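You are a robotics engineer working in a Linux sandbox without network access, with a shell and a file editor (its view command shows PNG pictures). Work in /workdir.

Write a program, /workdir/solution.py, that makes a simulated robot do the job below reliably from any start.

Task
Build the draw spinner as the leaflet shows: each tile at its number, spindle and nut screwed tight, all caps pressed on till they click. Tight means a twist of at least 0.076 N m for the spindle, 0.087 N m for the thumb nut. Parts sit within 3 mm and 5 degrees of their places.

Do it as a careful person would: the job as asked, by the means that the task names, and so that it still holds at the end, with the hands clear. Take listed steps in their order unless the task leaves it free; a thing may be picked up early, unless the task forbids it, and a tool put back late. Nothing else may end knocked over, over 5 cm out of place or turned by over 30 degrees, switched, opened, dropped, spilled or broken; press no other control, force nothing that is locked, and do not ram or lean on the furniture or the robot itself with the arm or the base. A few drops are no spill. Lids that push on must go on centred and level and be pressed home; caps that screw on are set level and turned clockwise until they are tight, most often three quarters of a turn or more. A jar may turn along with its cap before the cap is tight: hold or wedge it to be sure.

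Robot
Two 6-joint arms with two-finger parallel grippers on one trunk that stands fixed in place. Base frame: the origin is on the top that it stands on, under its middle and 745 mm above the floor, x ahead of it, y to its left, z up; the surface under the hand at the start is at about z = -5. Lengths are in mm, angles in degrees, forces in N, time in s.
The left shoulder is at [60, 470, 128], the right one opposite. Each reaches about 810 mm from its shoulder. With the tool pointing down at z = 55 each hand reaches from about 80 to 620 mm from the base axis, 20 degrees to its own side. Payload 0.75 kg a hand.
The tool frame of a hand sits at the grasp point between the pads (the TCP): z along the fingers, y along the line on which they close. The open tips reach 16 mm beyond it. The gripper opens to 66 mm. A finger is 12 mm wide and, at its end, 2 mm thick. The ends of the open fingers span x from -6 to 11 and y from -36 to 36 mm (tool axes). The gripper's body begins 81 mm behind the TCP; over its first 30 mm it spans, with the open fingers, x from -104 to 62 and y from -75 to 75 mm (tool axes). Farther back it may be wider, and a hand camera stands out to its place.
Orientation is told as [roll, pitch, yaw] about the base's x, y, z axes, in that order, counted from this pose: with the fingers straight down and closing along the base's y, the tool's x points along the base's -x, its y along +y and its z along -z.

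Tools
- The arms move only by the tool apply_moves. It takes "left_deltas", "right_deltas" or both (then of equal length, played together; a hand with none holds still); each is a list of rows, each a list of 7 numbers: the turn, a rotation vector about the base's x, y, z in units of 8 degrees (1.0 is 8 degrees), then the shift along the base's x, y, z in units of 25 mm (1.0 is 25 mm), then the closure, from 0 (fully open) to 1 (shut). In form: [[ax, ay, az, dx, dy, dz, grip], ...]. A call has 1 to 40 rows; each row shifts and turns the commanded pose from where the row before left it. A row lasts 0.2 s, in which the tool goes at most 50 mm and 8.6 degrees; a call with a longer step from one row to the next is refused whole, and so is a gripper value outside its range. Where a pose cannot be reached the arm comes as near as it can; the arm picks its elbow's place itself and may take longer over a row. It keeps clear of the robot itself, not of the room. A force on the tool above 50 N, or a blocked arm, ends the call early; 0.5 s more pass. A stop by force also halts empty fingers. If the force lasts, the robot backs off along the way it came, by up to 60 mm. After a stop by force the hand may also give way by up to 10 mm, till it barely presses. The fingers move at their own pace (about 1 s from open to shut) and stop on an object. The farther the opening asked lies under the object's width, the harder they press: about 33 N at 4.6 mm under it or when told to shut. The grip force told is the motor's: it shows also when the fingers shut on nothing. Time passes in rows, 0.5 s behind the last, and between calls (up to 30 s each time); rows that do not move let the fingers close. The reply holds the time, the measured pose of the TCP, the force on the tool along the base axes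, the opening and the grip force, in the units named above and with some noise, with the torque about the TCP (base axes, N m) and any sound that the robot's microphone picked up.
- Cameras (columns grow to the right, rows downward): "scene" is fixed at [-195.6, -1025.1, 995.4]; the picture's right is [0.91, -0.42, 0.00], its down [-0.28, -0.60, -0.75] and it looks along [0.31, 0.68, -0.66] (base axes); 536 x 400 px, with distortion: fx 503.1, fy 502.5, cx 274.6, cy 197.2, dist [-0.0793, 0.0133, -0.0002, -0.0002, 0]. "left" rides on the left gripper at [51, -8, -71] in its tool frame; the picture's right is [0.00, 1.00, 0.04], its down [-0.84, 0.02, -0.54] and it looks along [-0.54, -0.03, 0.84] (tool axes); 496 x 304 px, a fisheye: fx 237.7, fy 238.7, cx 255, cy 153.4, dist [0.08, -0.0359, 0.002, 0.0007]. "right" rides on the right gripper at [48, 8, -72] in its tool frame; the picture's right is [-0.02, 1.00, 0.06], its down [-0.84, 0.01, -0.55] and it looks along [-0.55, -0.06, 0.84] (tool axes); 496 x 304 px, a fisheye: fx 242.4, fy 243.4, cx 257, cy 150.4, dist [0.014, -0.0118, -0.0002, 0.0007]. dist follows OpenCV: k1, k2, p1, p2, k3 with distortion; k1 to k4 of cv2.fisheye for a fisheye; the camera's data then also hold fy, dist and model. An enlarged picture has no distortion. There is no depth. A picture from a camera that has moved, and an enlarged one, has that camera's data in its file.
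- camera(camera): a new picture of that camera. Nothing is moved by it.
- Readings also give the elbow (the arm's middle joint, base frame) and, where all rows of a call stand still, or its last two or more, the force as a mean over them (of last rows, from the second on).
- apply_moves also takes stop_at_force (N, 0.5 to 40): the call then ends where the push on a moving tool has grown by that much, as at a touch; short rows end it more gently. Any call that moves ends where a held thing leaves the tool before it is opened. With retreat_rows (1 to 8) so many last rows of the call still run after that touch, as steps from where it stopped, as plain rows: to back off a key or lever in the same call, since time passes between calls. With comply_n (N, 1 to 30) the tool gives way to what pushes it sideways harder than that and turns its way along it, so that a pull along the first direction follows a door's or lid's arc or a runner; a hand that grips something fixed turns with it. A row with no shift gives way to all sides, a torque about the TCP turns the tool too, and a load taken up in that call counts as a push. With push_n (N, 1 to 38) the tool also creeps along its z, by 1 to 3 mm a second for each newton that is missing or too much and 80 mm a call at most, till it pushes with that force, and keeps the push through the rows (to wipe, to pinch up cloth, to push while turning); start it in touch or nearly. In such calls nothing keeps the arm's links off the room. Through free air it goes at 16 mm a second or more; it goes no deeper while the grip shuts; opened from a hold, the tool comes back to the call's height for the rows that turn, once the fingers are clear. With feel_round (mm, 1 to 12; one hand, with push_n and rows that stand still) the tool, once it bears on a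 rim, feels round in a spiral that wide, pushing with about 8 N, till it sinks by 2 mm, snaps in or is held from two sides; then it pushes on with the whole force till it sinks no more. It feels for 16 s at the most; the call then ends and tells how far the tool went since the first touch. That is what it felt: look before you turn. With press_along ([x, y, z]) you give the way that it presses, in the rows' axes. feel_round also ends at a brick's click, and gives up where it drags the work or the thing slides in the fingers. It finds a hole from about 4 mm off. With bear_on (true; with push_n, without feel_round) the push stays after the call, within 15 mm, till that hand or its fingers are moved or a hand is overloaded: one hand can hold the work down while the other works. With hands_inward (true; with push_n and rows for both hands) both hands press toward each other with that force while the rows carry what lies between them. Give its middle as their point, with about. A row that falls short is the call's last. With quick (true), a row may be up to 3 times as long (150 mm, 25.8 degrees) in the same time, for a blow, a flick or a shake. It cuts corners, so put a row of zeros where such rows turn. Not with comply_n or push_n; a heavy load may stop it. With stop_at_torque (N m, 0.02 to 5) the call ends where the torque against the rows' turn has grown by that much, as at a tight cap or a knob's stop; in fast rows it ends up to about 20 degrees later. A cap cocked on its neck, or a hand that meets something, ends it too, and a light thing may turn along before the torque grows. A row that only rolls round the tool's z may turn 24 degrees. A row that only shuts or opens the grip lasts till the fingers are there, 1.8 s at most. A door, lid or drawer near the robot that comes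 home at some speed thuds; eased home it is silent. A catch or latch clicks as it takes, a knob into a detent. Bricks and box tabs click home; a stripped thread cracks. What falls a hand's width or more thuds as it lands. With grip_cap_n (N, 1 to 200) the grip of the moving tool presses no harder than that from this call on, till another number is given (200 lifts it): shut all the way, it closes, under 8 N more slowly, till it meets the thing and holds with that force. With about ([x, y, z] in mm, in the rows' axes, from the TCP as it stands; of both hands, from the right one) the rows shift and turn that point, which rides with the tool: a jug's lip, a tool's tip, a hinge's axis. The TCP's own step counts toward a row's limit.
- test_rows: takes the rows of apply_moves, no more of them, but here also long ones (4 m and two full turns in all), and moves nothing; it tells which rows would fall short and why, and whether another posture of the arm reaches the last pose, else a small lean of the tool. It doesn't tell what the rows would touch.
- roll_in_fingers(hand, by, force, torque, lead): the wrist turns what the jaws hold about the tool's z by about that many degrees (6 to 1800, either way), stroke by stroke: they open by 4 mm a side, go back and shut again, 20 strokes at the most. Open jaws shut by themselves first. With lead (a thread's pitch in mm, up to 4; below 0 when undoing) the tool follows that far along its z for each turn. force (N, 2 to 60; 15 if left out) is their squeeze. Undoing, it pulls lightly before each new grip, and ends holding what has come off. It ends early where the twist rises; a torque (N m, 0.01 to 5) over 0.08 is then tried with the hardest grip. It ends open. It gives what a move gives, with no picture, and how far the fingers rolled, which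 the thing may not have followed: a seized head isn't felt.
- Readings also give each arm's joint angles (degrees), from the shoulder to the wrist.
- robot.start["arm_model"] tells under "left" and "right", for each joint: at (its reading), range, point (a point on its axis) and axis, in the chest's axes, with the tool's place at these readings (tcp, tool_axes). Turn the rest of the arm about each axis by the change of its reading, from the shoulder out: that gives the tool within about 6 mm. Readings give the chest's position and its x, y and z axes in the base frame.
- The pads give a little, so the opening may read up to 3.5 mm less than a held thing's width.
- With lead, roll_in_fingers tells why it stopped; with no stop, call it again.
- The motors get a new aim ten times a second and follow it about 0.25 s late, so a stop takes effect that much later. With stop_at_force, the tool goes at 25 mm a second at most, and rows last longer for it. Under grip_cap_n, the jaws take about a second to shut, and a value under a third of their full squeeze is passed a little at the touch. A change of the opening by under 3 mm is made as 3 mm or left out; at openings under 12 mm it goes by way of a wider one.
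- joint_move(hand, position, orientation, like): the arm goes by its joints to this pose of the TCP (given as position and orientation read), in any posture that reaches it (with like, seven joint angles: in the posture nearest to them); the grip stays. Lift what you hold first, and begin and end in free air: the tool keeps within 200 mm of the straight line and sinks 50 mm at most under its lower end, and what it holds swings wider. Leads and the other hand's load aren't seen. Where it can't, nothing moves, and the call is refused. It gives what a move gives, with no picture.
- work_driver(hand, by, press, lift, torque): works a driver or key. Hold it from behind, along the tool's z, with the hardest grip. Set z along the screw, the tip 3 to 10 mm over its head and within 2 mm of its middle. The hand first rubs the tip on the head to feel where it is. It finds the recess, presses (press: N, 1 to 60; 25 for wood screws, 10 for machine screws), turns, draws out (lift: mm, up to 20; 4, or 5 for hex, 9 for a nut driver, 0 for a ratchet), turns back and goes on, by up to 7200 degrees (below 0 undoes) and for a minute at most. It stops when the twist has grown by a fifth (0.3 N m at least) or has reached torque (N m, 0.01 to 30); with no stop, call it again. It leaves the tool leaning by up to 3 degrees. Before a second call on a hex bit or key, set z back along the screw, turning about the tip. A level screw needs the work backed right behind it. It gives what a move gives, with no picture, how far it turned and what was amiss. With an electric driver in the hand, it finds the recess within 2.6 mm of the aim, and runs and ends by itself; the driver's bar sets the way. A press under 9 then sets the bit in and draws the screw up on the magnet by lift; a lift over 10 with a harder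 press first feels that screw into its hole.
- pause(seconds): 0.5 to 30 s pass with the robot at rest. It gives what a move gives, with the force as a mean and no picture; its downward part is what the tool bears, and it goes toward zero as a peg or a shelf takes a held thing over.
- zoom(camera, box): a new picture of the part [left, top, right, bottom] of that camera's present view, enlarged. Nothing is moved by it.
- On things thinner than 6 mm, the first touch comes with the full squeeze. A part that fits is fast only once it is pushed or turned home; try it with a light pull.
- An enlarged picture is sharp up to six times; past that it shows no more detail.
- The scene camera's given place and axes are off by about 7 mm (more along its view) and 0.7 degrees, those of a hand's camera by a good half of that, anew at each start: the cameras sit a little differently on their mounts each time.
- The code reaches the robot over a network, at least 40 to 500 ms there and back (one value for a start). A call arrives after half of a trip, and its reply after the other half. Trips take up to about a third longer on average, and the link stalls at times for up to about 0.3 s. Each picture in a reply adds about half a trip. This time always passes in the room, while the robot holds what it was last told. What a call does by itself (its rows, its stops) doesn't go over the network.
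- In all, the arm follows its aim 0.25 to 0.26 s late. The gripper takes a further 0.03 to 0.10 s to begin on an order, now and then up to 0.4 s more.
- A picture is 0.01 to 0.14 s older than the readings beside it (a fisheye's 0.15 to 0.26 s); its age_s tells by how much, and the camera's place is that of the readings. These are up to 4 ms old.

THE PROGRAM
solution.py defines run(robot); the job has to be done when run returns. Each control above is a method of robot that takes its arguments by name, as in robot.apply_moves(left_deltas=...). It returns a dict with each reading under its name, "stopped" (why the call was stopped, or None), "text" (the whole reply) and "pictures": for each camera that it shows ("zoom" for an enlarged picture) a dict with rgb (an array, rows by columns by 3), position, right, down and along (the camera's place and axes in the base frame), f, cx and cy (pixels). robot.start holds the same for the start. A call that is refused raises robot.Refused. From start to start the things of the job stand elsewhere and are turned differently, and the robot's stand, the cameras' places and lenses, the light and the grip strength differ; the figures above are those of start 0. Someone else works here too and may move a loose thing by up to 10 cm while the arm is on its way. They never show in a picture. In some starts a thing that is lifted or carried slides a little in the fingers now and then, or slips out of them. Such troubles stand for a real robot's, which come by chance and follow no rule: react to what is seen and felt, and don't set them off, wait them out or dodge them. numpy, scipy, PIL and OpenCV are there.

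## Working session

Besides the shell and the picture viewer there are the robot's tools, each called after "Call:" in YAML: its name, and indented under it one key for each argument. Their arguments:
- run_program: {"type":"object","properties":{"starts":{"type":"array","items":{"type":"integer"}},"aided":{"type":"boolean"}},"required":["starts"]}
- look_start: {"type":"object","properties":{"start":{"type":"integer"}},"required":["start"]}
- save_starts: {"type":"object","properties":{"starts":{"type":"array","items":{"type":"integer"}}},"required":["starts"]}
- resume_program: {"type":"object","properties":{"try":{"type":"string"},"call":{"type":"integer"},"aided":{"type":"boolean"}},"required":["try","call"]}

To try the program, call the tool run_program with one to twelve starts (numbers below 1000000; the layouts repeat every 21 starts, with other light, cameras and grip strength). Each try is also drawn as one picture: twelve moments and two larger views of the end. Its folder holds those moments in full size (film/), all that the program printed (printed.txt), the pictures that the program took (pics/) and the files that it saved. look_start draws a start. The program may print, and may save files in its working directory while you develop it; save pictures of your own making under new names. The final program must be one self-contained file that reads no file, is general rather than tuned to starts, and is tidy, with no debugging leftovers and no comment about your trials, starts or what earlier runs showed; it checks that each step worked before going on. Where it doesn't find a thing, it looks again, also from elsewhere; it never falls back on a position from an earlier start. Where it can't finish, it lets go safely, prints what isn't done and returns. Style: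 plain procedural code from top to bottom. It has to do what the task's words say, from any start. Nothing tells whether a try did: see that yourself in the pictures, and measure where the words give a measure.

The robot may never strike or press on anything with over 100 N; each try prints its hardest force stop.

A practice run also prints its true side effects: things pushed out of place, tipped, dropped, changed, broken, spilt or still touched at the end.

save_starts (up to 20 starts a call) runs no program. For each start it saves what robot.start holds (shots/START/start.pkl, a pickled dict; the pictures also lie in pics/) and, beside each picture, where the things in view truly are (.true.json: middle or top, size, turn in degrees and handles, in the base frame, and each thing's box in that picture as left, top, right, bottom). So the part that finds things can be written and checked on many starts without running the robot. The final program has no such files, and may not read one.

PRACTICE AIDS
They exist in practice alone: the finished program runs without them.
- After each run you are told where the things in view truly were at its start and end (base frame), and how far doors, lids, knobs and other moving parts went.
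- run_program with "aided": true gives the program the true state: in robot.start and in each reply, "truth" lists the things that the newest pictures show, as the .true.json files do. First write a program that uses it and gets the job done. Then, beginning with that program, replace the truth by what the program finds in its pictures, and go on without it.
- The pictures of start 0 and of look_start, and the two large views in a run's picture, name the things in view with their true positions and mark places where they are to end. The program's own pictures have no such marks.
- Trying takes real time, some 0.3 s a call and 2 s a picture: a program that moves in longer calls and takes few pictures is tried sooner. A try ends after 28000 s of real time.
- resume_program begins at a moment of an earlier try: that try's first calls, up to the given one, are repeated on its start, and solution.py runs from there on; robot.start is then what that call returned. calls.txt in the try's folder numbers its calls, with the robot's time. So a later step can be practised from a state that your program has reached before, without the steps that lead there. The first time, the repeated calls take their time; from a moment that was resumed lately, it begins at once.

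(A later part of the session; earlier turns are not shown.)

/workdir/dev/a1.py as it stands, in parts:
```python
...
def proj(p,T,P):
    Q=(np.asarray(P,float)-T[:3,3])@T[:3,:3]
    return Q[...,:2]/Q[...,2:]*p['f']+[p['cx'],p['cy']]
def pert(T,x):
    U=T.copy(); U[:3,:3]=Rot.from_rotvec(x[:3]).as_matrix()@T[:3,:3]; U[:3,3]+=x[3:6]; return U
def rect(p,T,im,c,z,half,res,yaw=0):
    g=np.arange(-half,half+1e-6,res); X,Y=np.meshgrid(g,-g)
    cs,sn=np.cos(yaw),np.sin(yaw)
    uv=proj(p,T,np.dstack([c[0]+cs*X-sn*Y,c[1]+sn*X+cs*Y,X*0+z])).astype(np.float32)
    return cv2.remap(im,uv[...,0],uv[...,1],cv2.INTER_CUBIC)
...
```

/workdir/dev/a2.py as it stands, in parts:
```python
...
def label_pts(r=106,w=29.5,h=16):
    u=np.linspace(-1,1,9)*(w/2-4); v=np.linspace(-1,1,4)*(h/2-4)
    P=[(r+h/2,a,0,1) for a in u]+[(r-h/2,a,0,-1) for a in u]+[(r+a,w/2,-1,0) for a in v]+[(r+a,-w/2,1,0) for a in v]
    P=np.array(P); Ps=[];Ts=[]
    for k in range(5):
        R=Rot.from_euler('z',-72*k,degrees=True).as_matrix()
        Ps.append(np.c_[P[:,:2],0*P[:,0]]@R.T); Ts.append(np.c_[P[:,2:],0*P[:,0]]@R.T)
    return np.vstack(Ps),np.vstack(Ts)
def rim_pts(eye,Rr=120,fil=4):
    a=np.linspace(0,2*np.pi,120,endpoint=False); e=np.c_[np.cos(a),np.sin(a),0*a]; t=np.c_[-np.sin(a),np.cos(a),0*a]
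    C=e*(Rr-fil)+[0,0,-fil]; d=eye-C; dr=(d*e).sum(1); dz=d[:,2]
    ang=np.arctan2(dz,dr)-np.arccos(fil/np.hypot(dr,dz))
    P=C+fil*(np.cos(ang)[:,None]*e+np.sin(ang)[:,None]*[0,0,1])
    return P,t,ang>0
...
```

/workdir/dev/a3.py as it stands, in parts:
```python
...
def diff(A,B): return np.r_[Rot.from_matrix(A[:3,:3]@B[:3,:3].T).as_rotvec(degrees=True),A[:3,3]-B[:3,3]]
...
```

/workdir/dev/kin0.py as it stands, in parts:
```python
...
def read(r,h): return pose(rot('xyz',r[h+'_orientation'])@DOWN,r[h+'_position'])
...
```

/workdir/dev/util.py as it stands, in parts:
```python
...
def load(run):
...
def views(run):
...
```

View /workdir/dev/out/a.png

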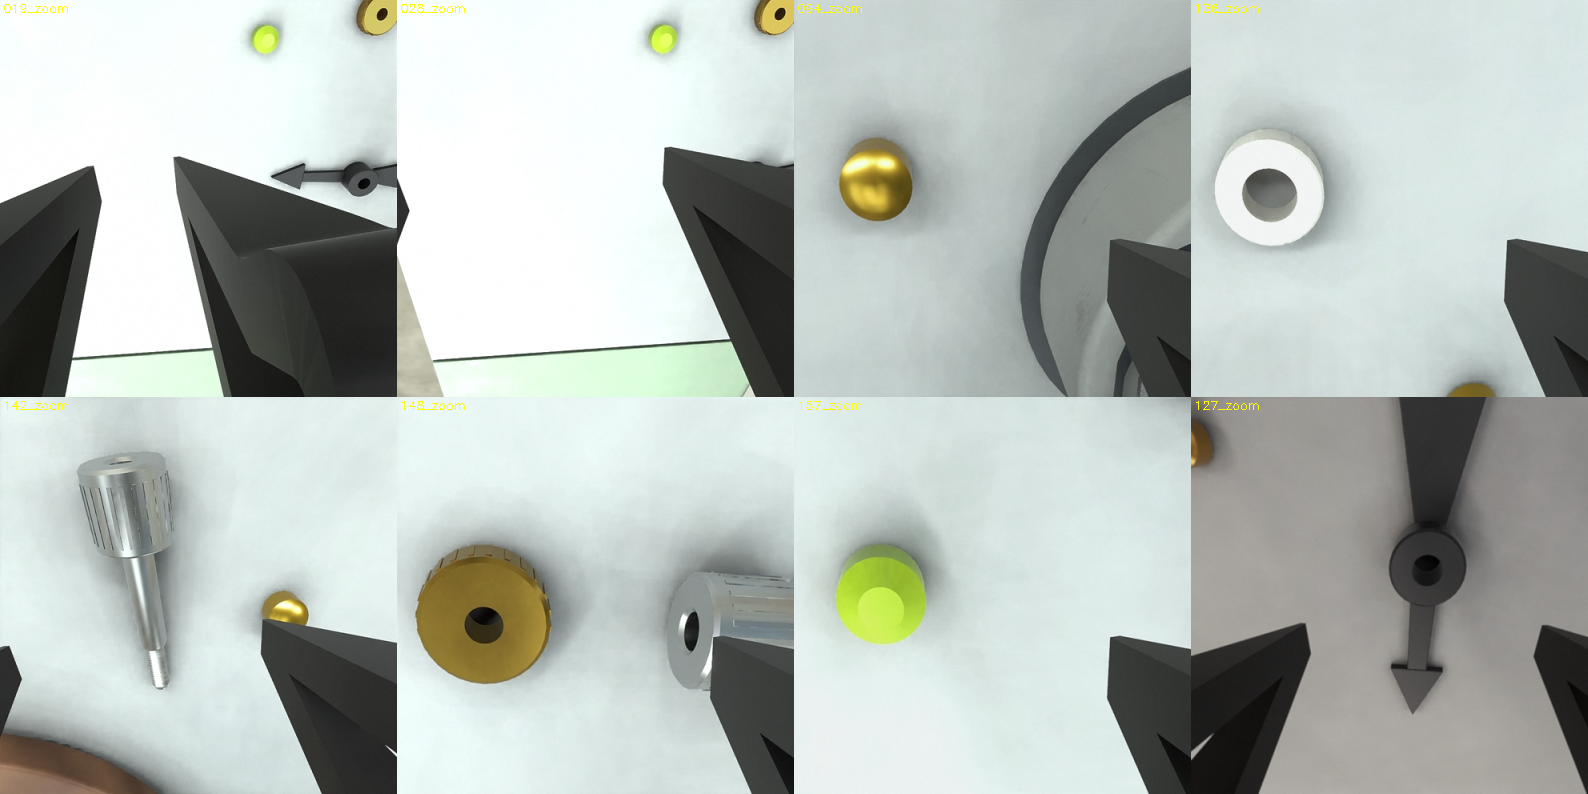

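```bash
cd /workdir && cat > src/00_head.py <<'E'
"""Builds the draw spinner: tiles, stud caps, spindle, bearing, arrow, spacer, thumb nut, end cap.

Lengths are in mm, angles in degrees, forces in N. A pose is a 4 x 4 matrix. A part's frame lies in
the middle of its underside, on the axis of its hole. The base's frame lies in the middle of its
top face, with x toward the number 1.
"""
import itertools

import cv2
import numpy as np
from scipy import ndimage
from scipy.optimize import least_squares

E
cat > src/10_kin.py <<'E'
# ---------------------------------------------------------------- the arms

HANDS = ("left", "right")
SIDE = {"left": 1, "right": -1}
UPPER_ARM, FOREARM, HAND_LENGTH = 305.9, 300.0, 199.75
FULL_OPENING = 66.0
TIP = 16.0                                              # the fingertips beyond the TCP
PLAY = np.array([0.2, 0.42, 0.42, 0.15, 0.15, 0.15])    # lag at which each joint breaks loose
DOWN = np.diag([-1.0, 1.0, -1.0])
LINK_TO_TOOL = np.array([[0, 0, 1.0], [0, 1, 0], [-1, 0, 0]])

now = {}                                # the newest readings
arms = {hand: {} for hand in HANDS}     # calibration and motor aim of each arm
table = {}                              # what has been seen on the table


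class Trouble(Exception):
    """A step did not work."""


def rot(axis, angle):
    c, s = np.cos(np.radians(angle)), np.sin(np.radians(angle))
    return np.array({"x": [[1, 0, 0], [0, c, -s], [0, s, c]],
                     "y": [[c, 0, s], [0, 1, 0], [-s, 0, c]],
                     "z": [[c, -s, 0], [s, c, 0], [0, 0, 1]]}[axis])


def pose(rotation=np.eye(3), position=(0, 0, 0)):
    result = np.eye(4)
    result[:3, :3], result[:3, 3] = rotation, position
    return result


def shift(x=0.0, y=0.0, z=0.0):
    return pose(position=(x, y, z))


def nudge(x):
    """The pose of a rotation vector followed by a shift."""
    return pose(cv2.Rodrigues(np.radians(np.array(x[:3], float)))[0], x[3:6])


def inverse(frame):
    return pose(frame[:3, :3].T, -frame[:3, :3].T @ frame[:3, 3])


def apply(frame, points):
    return np.asarray(points, float) @ frame[:3, :3].T + frame[:3, 3]


def turn_between(start, end):
    """The rotation vector from one pose to another that is less than a half turn away."""
    m = end[:3, :3] @ start[:3, :3].T
    axis = np.array([m[2, 1] - m[1, 2], m[0, 2] - m[2, 0], m[1, 0] - m[0, 1]]) / 2
    sine = np.linalg.norm(axis) + 1e-12
    return axis / sine * np.degrees(np.arctan2(sine, (np.trace(m) - 1) / 2))


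def heading(vector):
    return np.degrees(np.arctan2(vector[1], vector[0]))


def forward(hand, q):
    """The tool pose at these joint angles: waist, shoulder, elbow, forearm, wrist, roll."""
    upper = rot("z", q[0]) @ rot("y", -q[1])
    fore = upper @ rot("y", q[2])
    last = fore @ rot("x", q[3]) @ rot("y", q[4]) @ rot("x", q[5])
    reach = upper[:, 0] * UPPER_ARM + fore[:, 0] * FOREARM + last[:, 0] * HAND_LENGTH
    return pose(last @ LINK_TO_TOOL, arms[hand]["shoulder"] + reach)


def shoulder_and_elbow(out, up):
    cosine = (out ** 2 + up ** 2 - UPPER_ARM ** 2 - FOREARM ** 2) / (2 * UPPER_ARM * FOREARM)
    bend = np.arccos(np.clip(cosine, -1, 1))
    inner = np.arctan2(FOREARM * np.sin(bend), UPPER_ARM + FOREARM * np.cos(bend))
    return np.degrees(np.arctan2(up, out) + inner), np.degrees(bend)


def backward(hand, tool):
    """The joint angles of a tool pose, with the elbow up."""
    wrist = tool[:3, 3] - tool[:3, 2] * HAND_LENGTH - arms[hand]["shoulder"]
    waist = heading(wrist)
    lift, bend = shoulder_and_elbow(np.hypot(*wrist[:2]), wrist[2])
    m = (rot("z", waist) @ rot("y", bend - lift)).T @ tool[:3, :3] @ LINK_TO_TOOL.T
    return np.array([waist, lift, bend, heading((-m[2, 0], m[1, 0])),
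                     np.degrees(np.arccos(np.clip(m[0, 0], -1, 1))), heading((m[0, 2], m[0, 1]))])


def read_pose(hand):
    roll, pitch, yaw = now[hand + "_orientation"]
    return pose(rot("z", yaw) @ rot("y", pitch) @ rot("x", roll) @ DOWN, now[hand + "_position"])


def joints(hand):
    return backward(hand, read_pose(hand))


def tool_pose(hand, q=None):
    """Where the fingers truly are when the motors read q."""
    q = joints(hand) if q is None else q
    return forward(hand, q + arms[hand]["offsets"]) @ arms[hand]["flange"]


def joints_for(hand, tool):
    """What the motors read when the fingers truly are at this pose."""
    return backward(hand, tool @ inverse(arms[hand]["flange"])) - arms[hand]["offsets"]


def camera_pose(picture):
    u, _, v = np.linalg.svd(np.array([picture["right"], picture["down"], picture["along"]]).T)
    return pose(u @ v, picture["position"])


def set_up(robot):
    now.clear()
    now.update(robot.start)
    table.clear()
    for hand in HANDS:
        lens = robot.start["pictures"][hand]
        mount = inverse(read_pose(hand)) @ camera_pose(lens)
        shoulder = np.add(now["arm_model"][hand]["point"][1], now["chest position"])
        arms[hand] = dict(shoulder=shoulder, lens=lens, told_mount=mount, mount=mount,
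                          flange=np.eye(4), offsets=np.zeros(6), closure=0.0)
        arms[hand]["aim"] = joints(hand)


E
cat > src/30_see.py <<'E'
# ---------------------------------------------------------------- pictures and outlines

def make_view(hand, picture):
    arm = arms[hand]
    q = backward(hand, camera_pose(picture) @ inverse(arm["told_mount"]))
    view = dict(hand=hand, q=q, f=picture["f"], middle=np.array([picture["cx"], picture["cy"]]),
                rgb=picture["rgb"].astype(np.float32) / 255, opening=now[hand + "_width"])
    return locate_view(view)


def locate_view(view):
    """Gives the view its camera pose and its finger mask by the present calibration."""
    mount = arms[view["hand"]]["mount"]
    view["tool"] = tool_pose(view["hand"], view["q"])
    view["camera"] = view["tool"] @ mount
    mask = np.zeros(view["rgb"].shape[:2], np.uint8)
    for side in (1, -1):
        for piece in FINGER_PIECES:
            corners = (piece + [0, view["opening"] / 2, 0]) * [1, side, 1]
            hull = cv2.convexHull(np.round(project(view, corners, mount)).astype(np.int32))
            cv2.fillConvexPoly(mask, hull, 1)
    view["fingers"] = mask > 0
    return view


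def look(robot, hand, slope, half):
    """An enlarged picture round a line of sight; both are tangents of angles in the camera."""
    lens = arms[hand]["lens"]
    rows, columns = lens["rgb"].shape[:2]
    matrix = np.array([[lens["f"], 0, lens["cx"]], [0, lens["fy"], lens["cy"]], [0, 0, 1]])

    def box(x):
        corners = [x[0] - x[2], x[1] - x[2] / 4, x[0] + x[2], x[1] + x[2] / 4]
        return np.clip(corners, [0, 0, 12, 12], [columns - 12, rows - 12, columns, rows])

    def misfit(x):
        corners = box(x)[[0, 1, 2, 1, 0, 3, 2, 3]].reshape(1, 4, 2)
        seen = cv2.fisheye.undistortPoints(corners, matrix, np.array(lens["dist"], float))[0]
        seen = np.clip(seen, -4, 4)
        return np.r_[(seen.max(0) + seen.min(0)) / 2 - slope, np.ptp(seen, axis=0).max() / 2 - half]

    x = least_squares(misfit, [columns / 2, rows / 2, 60], diff_step=1e-3,
                      bounds=([0, 0, 30], [columns, rows, columns / 2])).x
    reply = robot.zoom(camera=hand, box=[int(round(v)) for v in box(x)])
    return make_view(hand, reply["pictures"]["zoom"])


def look_at(robot, hand, point, radius):
    """An enlarged picture that shows a ball round a point of the room."""
    seen = apply(inverse(tool_pose(hand) @ arms[hand]["mount"]), point)
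    depth = max(seen[2], 30.0)
    return look(robot, hand, seen[:2] / depth, radius * np.linalg.norm(seen) / depth ** 2)


def project(view, points, camera=None):
    camera = view["camera"] if camera is None else camera
    seen = (np.asarray(points, float) - camera[:3, 3]) @ camera[:3, :3]
    return seen[..., :2] / np.maximum(seen[..., 2:], 1.0) * view["f"] + view["middle"]


def sample(image, pixels, outside=np.nan):
    """The image's values at an array (rows by columns by 2) of pixels."""
    pixels = np.clip(pixels, -9, 9999).astype(np.float32)
    return cv2.remap(image, pixels, None, cv2.INTER_LINEAR, borderValue=(outside,) * 4)


def masked(view, image):
    image = image.copy()
    image[view["fingers"]] = np.nan
    return image


def pixels_and_normals(view, camera, points, tangents):
    pixels = project(view, points, camera)
    along = project(view, points + 0.1 * tangents, camera) - pixels
    along /= np.linalg.norm(along, axis=-1, keepdims=True) + 1e-9
    return pixels, np.stack([-along[..., 1], along[..., 0]], -1)


def find_edges(image, pixels, normals, reach):
    """The edge across each pixel: a fall of a plain image, any change of a colour image.

    Returns its offset along the normal, its strength and whether the place can be seen."""
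    steps = np.arange(-reach - 2.5, reach + 2.6, 0.5)
    profile = sample(image, pixels[:, None] + steps[None, :, None] * normals[:, None])
    slope = -2 * ndimage.gaussian_filter1d(profile, 1.6, axis=1, order=1, mode="nearest",
                                           truncate=2.5)
    if slope.ndim == 3:
        slope = np.linalg.norm(slope, axis=2)
    hidden = np.isnan(slope)
    slope = np.nan_to_num(slope)
    best = (slope * np.exp(-0.5 * (steps / (1.2 * reach)) ** 2))[:, 4:-4].argmax(1) + 4
    each = np.arange(len(best))
    before, peak, after = slope[each, best - 1], slope[each, best], slope[each, best + 1]
    fine = np.clip(0.5 * (before - after) / np.minimum(before - 2 * peak + after, -1e-9), -1, 1)
    visible = ~(hidden[each, best - 1] | hidden[each, best + 1] | hidden[:, len(steps) // 2])
    return steps[best] + 0.5 * fine, np.where(peak >= np.maximum(before, after), peak, 0), visible


def fit_outline(views, outline, camera_at, x, spread, reaches):
    """Adjusts x until a thing's outline lies on the edges in the views.

    camera_at(view, x) is the camera's pose in the thing's frame. outline(view, eye) lists the
    outline's pieces as (points, tangents, image, least strength). spread is the likely size of x.
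    Returns x and, for each piece, its numbers of matched, of visible and of all points."""
    x, spread = np.array(x, float), np.array(spread, float)
    for reach in reaches:
        matches, counts = [], []
        for view in views:
            camera = camera_at(view, x)
            found = []
            for points, tangents, image, least in outline(view, camera[:3, 3]):
                pixels, normals = pixels_and_normals(view, camera, points, tangents)
                offset, strength, visible = find_edges(image, pixels, normals, reach)
                good = visible & (strength > least)
                found.append(np.c_[points, pixels + offset[:, None] * normals, normals][good])
                counts.append(((good & (abs(offset) < 1.2)).sum(), visible.sum(), len(points)))
            matches.append((view, np.vstack(found)))
        noise = 0.15 + reach / 8

        def misfit(x):
            errors = np.concatenate([((project(view, m[:, :3], camera_at(view, x)) - m[:, 3:5])
                                      * m[:, 5:]).sum(1) for view, m in matches]) / noise
            return np.r_[np.sign(errors) * np.sqrt(np.log1p(errors ** 2)) / 2, x / spread]

        x = least_squares(misfit, x, x_scale=spread, max_nfev=12).x
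    return x, np.array(counts)


def segment(start, end, count):
    """Points and tangents along a straight edge, without its corners."""
    start, end = np.array(start, float), np.array(end, float)
    points = start + np.linspace(0, 1, count + 2)[1:-1, None] * (end - start)
    return points, np.tile((end - start) / np.linalg.norm(end - start), (count, 1))


def circle(radius, z, count=48):
    a = np.linspace(0, 2 * np.pi, count, endpoint=False)
    return (np.c_[radius * np.cos(a), radius * np.sin(a), np.full(count, z)],
            np.c_[-np.sin(a), np.cos(a), np.zeros(count)])


def joined(pieces):
    return tuple(np.vstack(column) for column in zip(*pieces))


E
cat > dev/lib.py <<'E'
import glob as _g
from util import *
for _f in sorted(_g.glob('/workdir/src/*.py')): exec(compile(open(_f).read(),_f,'exec'))
class Fake:
    def __init__(s,start): s.start=start
def open_run(run):
    S,V=views(run if '/' in run else '/workdir/runs/'+run)
    for h in HANDS:
        if h in S['pictures']: S['pictures'][h]['rgb']=np.zeros((304,496,3),np.uint8)
    set_up(Fake(S)); return S,V
def mk(v):
    now.update(v['now']); p=dict(v['p']); p['rgb']=rgb(p); return make_view(v['h'],p)
def draw(view,cam,pieces,sc=1,mask=True):
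    im=(view['rgb'][:,:,::-1]*255).astype(np.uint8); im=cv2.resize(im,None,fx=sc,fy=sc,interpolation=cv2.INTER_CUBIC if sc>1 else cv2.INTER_AREA)
    if mask:
        cs,_=cv2.findContours(view['fingers'].astype(np.uint8),cv2.RETR_LIST,cv2.CHAIN_APPROX_SIMPLE); cv2.drawContours(im,[(c*sc).astype(np.int32) for c in cs],-1,(255,128,0),1)
    for pc in pieces:
        for u in project(view,pc[0],cam):
            if abs(u).max()<2000: cv2.circle(im,tuple(np.round(((u+0.5)*sc-0.5)*16).astype(int)),14,(255,0,255),-1,cv2.LINE_AA,4)
    return im
def save(ims,cols,name='a'):
    h=max(i.shape[0] for i in ims); w=max(i.shape[1] for i in ims); rows=(len(ims)+cols-1)//cols
    G=np.zeros((rows*h,cols*w,3),np.uint8)
    for k,i in enumerate(ims): G[k//cols*h:k//cols*h+i.shape[0],k%cols*w:k%cols*w+i.shape[1]]=i
    cv2.imwrite(f'/workdir/dev/out/{name}.png',G)
def six(T): return np.r_[turn_between(np.eye(4),T),T[:3,3]]
E
cat > dev/b1.py <<'E'
import lib
from lib import *
lib.FINGER_PIECES=[]
def finger(g,w,side):
    a,kf,kn,m,th,dw=g[:6]; y=w/2+dw
    pcs=[segment((a+kn*26,y+th+m*26,16-26),(a,y+th,16),14),segment((a,y,16),(-a,y,16),6),segment((-a,y,16),(-a-kf*45,y,16-45),20),segment((a,y+th,16),(a,y,16),1)]
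    P,t=joined(pcs); return P*[1,side,1],t*[1,side,1]*side
g=np.array([6,0.2,0.2,0.45,2,0,0])
data=[]
for st in range(12):
    S,V=open_run(f'009_start{st}')
    for h in HANDS:
        vs=[mk(v) for v in V if v['tag']=='fingers' and v['h']==h]
        for v in vs: v['dark']=-np.minimum(v['rgb'].mean(2),0.6); del v['fingers']; v['rgb']=v['rgb'] if st==7 else None
        data.append([vs,arms[h]['told_mount'],np.zeros(6)])
for it in range(3):
    M=[]
    for d in data:
        vs,mount,x=d
        ol=lambda v,eye:[(*finger(g,v['opening'],s),v['dark'],0.03) for s in (1,-1)]
        x,c=fit_outline(vs,ol,lambda v,x:mount@nudge(x),x,[.5]*3+[6]*3,(50,30,15,8,4) if it==0 else (8,4,2)); d[2]=x
        m=[]
        for v in vs:
            for s in (1,-1):
                P,t=finger(g,v['opening'],s); px,n=pixels_and_normals(v,mount@nudge(x),P,t); o,stg,vis=find_edges(v['dark'],px,n,8 if it==0 else 3); m.append((v,s,px+o[:,None]*n,n,vis&(stg>0.03)))
        M.append(m)
    def res(z):
        out=[]
        for k,(d,m) in enumerate(zip(data,M)):
            x=z[7+6*k:13+6*k]; cam=d[1]@nudge(x)
            out+=[(((project(v,finger(z,v['opening'],s)[0],cam)-q)*n).sum(1)[ok]+z[6])/0.5 for v,s,q,n,ok in m]+[x/([.4]*3+[4]*3)]
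        return np.concatenate(out+[[(z[1]-z[2])*1000]])
    s=least_squares(res,np.r_[g,np.concatenate([d[2] for d in data])],loss='soft_l1',max_nfev=8,x_scale='jac'); g=s.x[:7]
    for k,d in enumerate(data): d[2]=s.x[7+6*k:13+6*k]
    print(np.round(g,4).tolist(),np.median(abs(s.fun))*1.48*.5)
X=np.array([d[2] for d in data]); print(X, X.mean(0), X.std(0))
save([draw(v,d[1]@nudge(d[2]),[finger(g,v['opening'],s) for s in (1,-1)],1,False) for d in data[14:15] for v in d[0]],3)
E
cd dev; time python3 b1.py
```

```text
[4.1136, 0.1509, 0.3119, 0.2322, -0.172, 2.4149, 5.9976] 0.8600184461724272
[3.8491, 0.1571, 0.3127, 0.2262, -1.6736, 2.8374, 3.7947] 0.7356739713453551
[3.6758, 0.1462, 0.3105, 0.2137, -2.4288, 2.9669, 2.7377] 0.8173086674918959
[[ -0.17  -0.14  -0.29  -0.47   7.77  -6.22]
 [ -0.9    0.64   0.5   -2.93   8.64 -11.69]
 [  0.01  -0.09  -0.37  -4.03   1.58 -15.99]
 [ -0.38   0.25   0.03   1.18   7.2   -6.12]
 [  0.15  -0.83  -0.37   0.96   8.8  -17.98]
 [  0.14   0.01   0.35  -2.11   6.85 -10.46]
 [ -0.19  -0.21  -0.41   2.45   7.15 -14.69]
 [ -0.56   0.05   0.53  -1.36  11.34  -8.65]
 [ -0.31  -0.4    0.35   0.05   3.44  -9.22]
 [  0.26  -0.2    0.57  -4.69   7.43 -12.65]
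 [  0.23  -0.14   0.07   1.54   8.15 -12.11]
 [  0.24   0.89   0.38   0.35   6.72 -11.81]
 [ -0.17   0.02  -0.22  -4.02   7.02  -5.27]
 [  0.01   0.67   0.35  -1.21   6.28 -17.7 ]
 [  0.27   0.13  -0.14   0.89   7.49 -16.59]
 [  0.03   0.29   0.42   2.88  11.08 -10.62]
 [ -0.3    0.59  -0.01   2.68   5.85 -11.08]
 [ -0.35  -0.42   0.1   -0.93  11.85 -15.2 ]
 [ -0.19  -0.53  -0.4    1.86   8.69 -13.97]
 [ -0.19   0.11  -0.01  -2.12   4.11 -13.93]
 [ -0.28  -0.7   -0.29   0.31   7.72 -14.6 ]
 [ -0.67  -0.54   0.81  -2.64   7.1   -8.23]
 [ -0.29  -0.26  -0.13   1.25   4.7   -9.8 ]
 [  0.14   0.14   0.38  -0.53   9.02 -16.2 ]] [ -0.14  -0.03   0.09  -0.44   7.33 -12.12] [0.3  0.43 0.35 2.15 2.33 3.6 ]
real	0m29.720s
user	0m32.843s
sys	0m0.183s
```

View /workdir/dev/out/a.png

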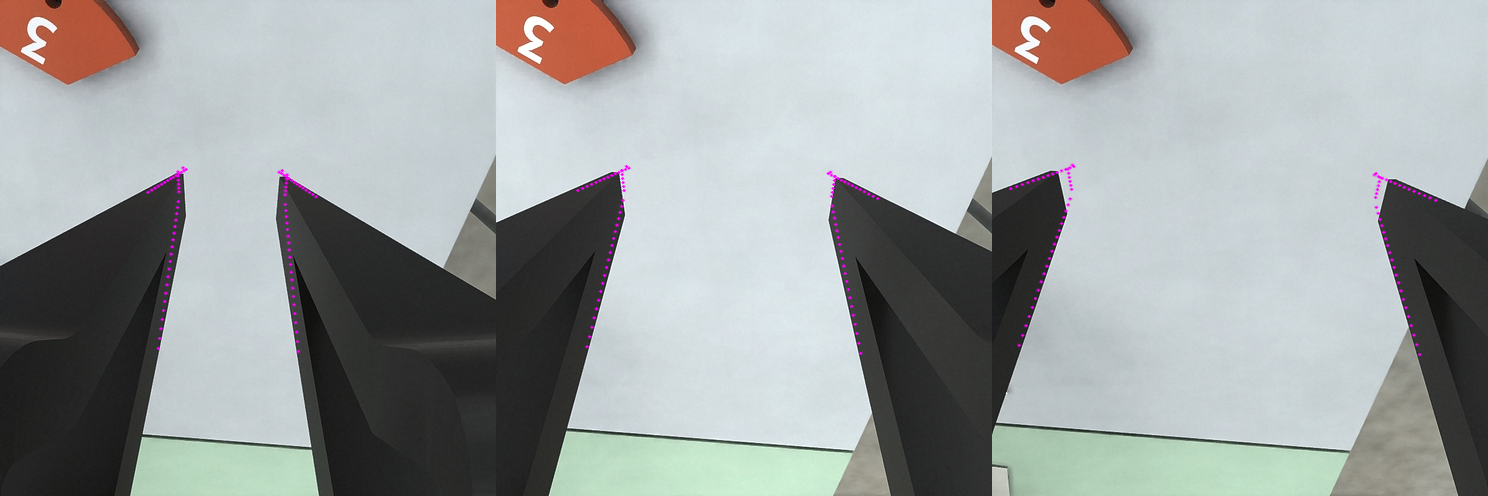

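```bash
cd /workdir/dev && python3 - <<'E'
s=open('b1.py').read()
s=s.replace("a,kf,kn,m,th,dw=g[:6]; y=w/2+dw","a,kf,sl,m,th,dw=g[:6]; y=w/2+dw; kn=kf")
s=s.replace("(-a-kf*45,y,16-45)","(-a-kf*45,y+45*sl,16-45)").replace("g=np.array([6,0.2,0.2,0.45,2,0,0])","g=np.array([5.5,0.25,0.05,0.4,1.5,-0.4,0])").replace("+[[(z[1]-z[2])*1000]]","+[[z[6]/0.02]]").replace("print(X, X.mean","print(X.mean")
open('b1.py','w').write(s)
E
time python3 b1.py
```

```text
[5.1432, 0.2723, 0.0924, 0.4391, 1.6566, -0.0304, -0.5536] 0.3410158245367535
[5.0251, 0.2781, 0.0906, 0.402, 1.554, 0.1292, 0.3645] 0.33298455456309894
[5.1184, 0.2737, 0.0966, 0.4609, 1.5974, -0.1026, -0.3172] 0.28763014722407815
[-4.25  0.02  0.14 -0.44 -3.56  1.45] [0.26 0.33 0.37 1.82 2.62 3.68]
real	0m30.136s
user	0m33.506s
sys	0m0.188s
```

```bash
cd /workdir/dev && cat > b2.py <<'E'
# base geometry: bundle adjustment of label radius/size and stud place from the ex1 views
from a2 import *
TB=np.eye(4); TB[:3,:3]=Rot.from_euler('z',-137,degrees=True).as_matrix(); TB[:3,3]=[331,-128,24]
E=[e for st in (19,40,61) for e in pickle.load(open(f'out/fit{st}.pkl','rb')) if len(e['ob'][2])>170 and e['h']=='right'][::2]
print(len(E))
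def res(z):
    out=[]
    for k,e in enumerate(E):
        T=pert(np.linalg.inv(TB)@e['U'],z[8+6*k:14+6*k]); o1,o2,q,n=e['ob']; p=dict(e['p']); p['cx']+=z[5]; p['cy']+=z[6]; p['f']*=1+z[7]
        P=np.vstack([rim_pts(T[:3,3],120,z[3])[0][o1],label_pts(*z[:3])[0][o2]+[0,0,z[4]]])
        out.append(((proj(p,T,P)-q)*n).sum(1))
    return np.concatenate(out)
s=least_squares(res,np.r_[106,29.5,16,4,0,0,0,0,np.zeros(6*len(E))],loss='cauchy',f_scale=0.3,x_scale='jac',max_nfev=15)
print(np.round(s.x[:8],4).tolist(),np.median(abs(s.fun))*1.48)
# mean rectified pictures at several heights
outs=[]
for z in (0,23,9):
    acc=[]
    for k,e in enumerate(E):
        T=pert(np.linalg.inv(TB)@e['U'],s.x[8+6*k:14+6*k]); p=dict(e['p']); p['cx']+=s.x[5]; p['cy']+=s.x[6]
        acc.append(rect(p,T,rgb(p),(0,0),z,125,0.5,np.pi/2))
    outs.append(np.median(acc,0).astype(np.uint8))
cv2.imwrite('out/a.png',np.hstack(outs)[:,:,::-1]); cv2.imwrite('out/base0.png',outs[0][:,:,::-1])
E
time python3 b2.py
```

```text
15
[106.012, 30.2019, 16.2022, 3.7983, -0.0432, -0.245, -0.8066, -0.0014] 0.11694219964845855
real	0m4.596s
user	0m5.843s
sys	0m0.144s
```

View /workdir/dev/out/a.png

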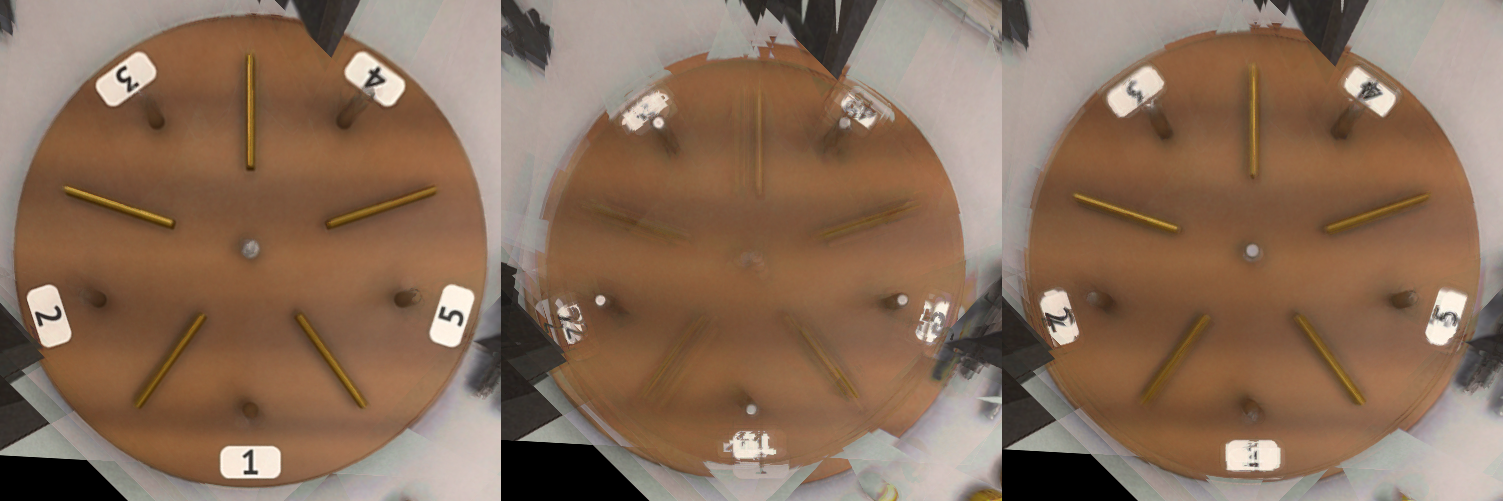

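```bash
cd /workdir && sed -i 's/middle=np.array(\[picture\["cx"\], picture\["cy"\]\]),$/opening=now[hand + "_width"],/; s/rgb=picture\["rgb"\].astype(np.float32) \/ 255, opening=now\[hand + "_width"\])/middle=np.array([picture["cx"], picture["cy"]]) - 0.5,\n                rgb=picture["rgb"].astype(np.float32) \/ 255)/' src/30_see.py && cat >> src/30_see.py <<'E'
def from_above(view, image, frame, xs, ys):
    """The image redrawn on a grid in a frame's xy plane: rows follow xs, columns follow ys."""
    x, y = np.meshgrid(xs, ys, indexing="ij")
    return sample(image, project(view, np.dstack([x, y, 0 * x]), inverse(frame) @ view["camera"]))


def balanced(view):
    """The picture divided by the table's colour, with the fingers left out."""
    rgb = view["rgb"]
    some = rgb[::4, ::4][~view["fingers"][::4, ::4]]
    grey = some[(some.min(1) > 0.3) & (np.ptp(some, axis=1) < 0.2 * some.max(1))]
    return masked(view, rgb / (np.median(grey, axis=0) if len(grey) > 50 else np.float32(0.7)))


E
cat > src/40_base.py <<'E'
# ---------------------------------------------------------------- the base

BASE_RADIUS, BASE_ROUNDING, BASE_HEIGHT = 120.0, 3.8, 24.0
LABEL_CIRCLE, LABEL_WIDTH, LABEL_HEIGHT = 106.0, 30.2, 16.2
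STUD_CIRCLE, STUD_HEIGHT, THREAD_HEIGHT = 79.7, 23.0, 9.0


def place_frame(number):
    """The base's frame, turned so that x points at this number."""
    return pose(rot("z", -72 * (number - 1)))


def label_edges():
    near, far = LABEL_CIRCLE - LABEL_HEIGHT / 2, LABEL_CIRCLE + LABEL_HEIGHT / 2
    side = LABEL_WIDTH / 2
    points, tangents = joined([segment((far, 2 - side, 0), (far, side - 2, 0), 9),
                               segment((far - 2, side, 0), (near + 2, side, 0), 5),
                               segment((near, side - 2, 0), (near, 2 - side, 0), 9),
                               segment((near + 2, -side, 0), (far - 2, -side, 0), 5)])
    return joined([(apply(place_frame(n), points), apply(place_frame(n), tangents))
                   for n in range(1, 6)])


def rim_edges(eye):
    """The line along which the rounded rim stands against the table."""
    outward, tangents = circle(1.0, 0.0, 120)
    core = outward * (BASE_RADIUS - BASE_ROUNDING) - [0, 0, BASE_ROUNDING]
    out, up = ((eye - core) * outward).sum(1), eye[2] + BASE_ROUNDING
    angle = np.arctan2(up, out) - np.arccos(np.minimum(BASE_ROUNDING / np.hypot(out, up), 1))
    points = core + BASE_ROUNDING * (np.cos(angle)[:, None] * outward
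                                     + np.sin(angle)[:, None] * [0, 0, 1])
    return points[angle > 0], tangents[angle > 0]


def fit_base(view, guess, reaches, with_labels=True):
    """The base's pose in this view and how many points of its rim and labels match."""
    wood = masked(view, view["rgb"][..., 0] - 2 * view["rgb"][..., 2])
    white = masked(view, view["rgb"][..., 2])
    labels = [(*label_edges(), white, 0.06)] if with_labels else []
    x, counts = fit_outline([view], lambda _, eye: [(*rim_edges(eye), wood, 0.04)] + labels,
                            lambda _, x: inverse(guess @ nudge(x)) @ view["camera"],
                            np.zeros(6), [2, 2, 4, 12, 12, 8], reaches)
    return guess @ nudge(x), counts


def digit_image(number):
    image = np.zeros((120, 120), np.float32)
    cv2.putText(image, str(number), (20, 104), cv2.FONT_HERSHEY_SIMPLEX, 4.2, 1, 14)
    return cv2.GaussianBlur(cv2.resize(image, (24, 24), interpolation=cv2.INTER_AREA), (0, 0), 1.5)


def read_labels(view, base):
    """For each label, counted from the one on the pose's x axis, its likeness to each digit."""
    likeness = np.zeros((5, 5))
    grid = np.linspace(-5.75, 5.75, 24)
    white = masked(view, view["rgb"][..., 2])
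    for k in range(5):
        patch = from_above(view, white, base @ place_frame(k + 1), LABEL_CIRCLE + grid, grid)
        if not np.isnan(patch).any() and patch.std() > 0.03:
            ink = -cv2.GaussianBlur(patch, (0, 0), 1.0).ravel()
            likeness[k] = [np.corrcoef(ink, digit_image(n).ravel())[0, 1] for n in range(1, 6)]
    return likeness


def find_base(view, height):
    """Searches a wide view for the base and reads its numbers. Returns its pose or None."""
    xs, ys = np.arange(-30, 650, 3.0), np.arange(-420, 420, 3.0)
    red, green, blue = np.moveaxis(from_above(view, balanced(view), shift(z=height), xs, ys), 2, 0)
    wood = ((red > 1.2 * green) & (red < 2.1 * green) & (green > 1.1 * blue)).astype(np.float32)
    grey = ((blue > 0.8 * red) & (blue < 1.2 * red) & (blue > 0.6)).astype(np.float32)
    radius = 3 * np.hypot(*np.mgrid[-46:47, -46:47])
    score = cv2.filter2D(wood - grey, -1, (radius < 118) * 1.0 - (abs(radius - 130) < 8),
                         borderType=cv2.BORDER_CONSTANT)
    i, j = np.unravel_index(score.argmax(), score.shape)
    base, _ = fit_base(view, shift(xs[i], ys[j], height), (14, 7, 3), with_labels=False)
    ring = np.stack([circle(LABEL_CIRCLE + d, 0, 360)[0] for d in (-6, 0, 6)])
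    white = sample(masked(view, view["rgb"][..., 2]), project(view, apply(base, ring)))
    white = np.nan_to_num(white).reshape(15, 72).sum(0)
    base = base @ pose(rot("z", ndimage.uniform_filter1d(white, 16, mode="wrap").argmax()))
    base, counts = fit_base(view, base, (5, 3, 2, 2))
    likeness = read_labels(view, base)
    scores = np.array([np.trace(np.roll(likeness, -k, axis=0)) for k in range(5)])
    if counts[0, 0] < 35 or counts[1, 0] < 50 or np.diff(np.sort(scores))[-1] < 0.4:
        return None
    return base @ place_frame(scores.argmax() + 1)


E
cat > dev/b3.py <<'E'
import lib
from lib import *
lib.FINGER_PIECES=[np.array([(x*s,y,z) for s in(1,-1) for x,y,z in((8,-2.5,18),(8,4.5,18),(22,2,-35),(22,30,-35))]),np.array([(x*s,y,z) for s in(1,-1) for x,y,z in((22,2,-35),(24,55,-30),(26,4,-70),(26,55,-70))])]
OB={}
for st in range(12):
    S,V=open_run(f'009_start{st}'); obs=[]
    for v in V:
        if v['tag']=='base':
            w=mk(v); B=find_base(w,19)
            if B is None: print(st,v['h'],'none'); continue
            B,c=fit_base(w,B,(2,)); lk=read_labels(w,B); sc=np.sort([np.trace(np.roll(lk,-k,axis=0)) for k in range(5)])
            obs.append((v['h'],w['q'],inverse(w['camera'])@B,B,c[:,0],sc[-1]-sc[-2]))
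    B0=obs[0][3]; P=circle(100,0,4)[0]
    def res(x):
        B=pose(rot('z',x[3]),x[:3]); o=[]
        for h,q,C,*_ in obs:
            y=x[4:15] if h=='left' else x[15:]
            cam=forward(h,q+np.r_[y[6:],0])@nudge(y[:6])@arms[h]['told_mount']
            o.append((apply(cam@C,P)-apply(B,P)).ravel()/0.3)
        return np.r_[np.concatenate(o),x[4:]/([.5,.5,4,3,3,3,1,1,1,1,1]*2)]
    s=least_squares(res,np.r_[B0[:3,3],heading(B0[:,0]),np.zeros(22)])
    tz=S['truth'][0]['foot_top_z'][0] if isinstance(S['truth'],list) else S['truth']['things'][0]['foot_top_z'][0]
    print(st,len(obs),'B',s.x[:4],'h %.1f'%(s.x[2]-tz),'rms %.2f'%(s.fun[:-22].std()*.3),'min',np.min([o[4] for o in obs],0),'%.1f'%min(o[5] for o in obs)); print('    L',s.x[4:15],'R',s.x[15:])
    OB[st]=(s.x,obs)
pickle.dump(OB,open('out/ob.pkl','wb'))
E
cd dev; time python3 b3.py
```

```text
0 left none
0 left none
0 right none
0 5 B [ 337.28  -94.54   22.29 -178.23] h 27.3 rms 0.09 min [ 40 101] 0.5
    L [-0.07 -0.38  0.36 -4.59 -0.28 -1.6  -0.53 -0.86  0.2   2.8   1.24] R [ 0.03 -0.12 -2.16 -2.18 -1.45  0.59  1.93 -0.05 -0.56 -3.4   0.24]
1 left none
1 right none
1 6 B [ 306.72   70.55   17.17 -179.15] h 26.2 rms 0.13 min [62 70] 0.4
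    L [ 0.06  0.19  1.95  7.02 -5.11 -0.22  0.32  0.53  0.68 -0.61  0.8 ] R [-0.11 -0.02 -1.39 -3.78  0.78  1.59 -0.23 -0.22  0.18  0.57  1.03]
2 8 B [253.86  14.22  21.41 132.2 ] h 26.4 rms 0.14 min [76 87] 0.4
    L [ 0.43  0.25  3.72  2.53 -0.19 -1.69 -1.11  0.18 -0.23  2.31  0.05] R [-0.22 -0.13 -1.07 -0.86 -1.97  3.09  0.81 -0.44 -0.77 -0.94  0.14]
3 left none
3 7 B [346.24  26.34  22.   170.09] h 28.0 rms 0.21 min [45 75] 0.5
    L [ 0.02 -0.12 -1.89  0.6   0.32  2.46 -1.2   0.95  0.56  1.61 -0.78] R [-0.29  0.21 -0.21 -5.86 -1.5  -2.96  0.69 -0.42 -0.84 -1.19  1.27]
4 left none
4 left none
4 right none
4 5 B [ 339.89   32.9    22.36 -166.54] h 25.4 rms 0.05 min [ 48 100] 0.5
    L [-0.04 -0.14  0.26  0.89 -1.36 -1.09  2.    0.09  0.77 -2.65  1.41] R [-0.05  0.38  4.01  1.14 -5.95  0.47  0.42 -0.09 -0.11 -0.04 -1.06]
5 left none
5 right none
5 6 B [345.12  13.67  20.14 146.86] h 29.1 rms 0.08 min [ 76 103] 0.7
    L [ 0.03  0.34 -0.83  0.45  0.99 -0.43 -0.87  0.67  0.61  3.01  0.98] R [-0.68  0.09  4.69  0.2   2.16  0.47  0.16  0.16 -0.3   2.41 -0.71]
6 left none
6 7 B [ 232.16  -22.4    23.19 -163.74] h 26.2 rms 0.45 min [43 76] 0.5
    L [ 0.23  0.41  2.03 -4.75 -2.96  2.76 -1.59 -1.19 -0.52  4.16 -0.96] R [-0.26  0.17 -0.05  4.43  0.59 -2.91  0.41  0.13 -0.1  -1.55  0.07]
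7 left none
7 right none
7 6 B [344.8   -1.77  27.5  157.14] h 28.5 rms 0.09 min [ 70 102] 0.7
    L [-0.04  0.09  0.76  3.89  0.85 -0.14 -0.32  0.9   0.06 -0.21 -0.55] R [-0.08  0.08  0.7  -4.3   1.67  0.38 -0.02  0.67  0.31  1.39 -0.93]
8 left none
8 left none
8 6 B [ 383.96  -66.23   20.82 -177.8 ] h 24.8 rms 0.15 min [34 82] 0.4
    L [-0.41 -0.18 -1.73 -0.7   1.5  -2.33 -0.16 -0.19  0.08  1.14  2.23] R [ 0.09 -0.25 -1.31 -3.65 -1.38 -0.16  1.23  0.2  -0.22 -2.85  2.52]
9 left none
9 left none
9 right none
9 right none
9 right none
9 3 B [ 374.74  -90.08   19.69 -169.74] h 21.7 rms 0.02 min [38 74] 0.4
    L [-0.1  -0.63  1.36 -0.69 -0.1   0.65 -0.18  0.13 -0.05 -0.72 -0.41] R [ 0.47  0.19  0.5   0.27 -0.55 -0.61 -0.44 -0.19  0.5  -2.09  0.84]
10 8 B [282.67  -4.12  21.82 167.56] h 28.8 rms 0.27 min [73 95] 0.6
    L [ 0.18 -0.08 -1.8   2.34 -2.23  1.   -2.33  0.2  -0.56  3.49 -0.45] R [-0.04 -0.19 -0.15 -2.3  -3.28 -0.27  0.74 -0.23  0.09 -2.12  0.89]
11 left none
11 left none
11 6 B [343.16 -56.97  21.94 168.98] h 25.9 rms 0.18 min [57 92] 0.5
    L [ 0.03 -0.02  1.53  0.94  0.49  1.3   1.07  0.01  0.19 -2.62 -0.85] R [ 0.08 -0.14  2.33  0.08 -0.51 -2.65 -0.76  0.81  0.86  1.82 -1.24]
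real	0m5.423s
user	0m5.401s
sys	0m0.156s
```

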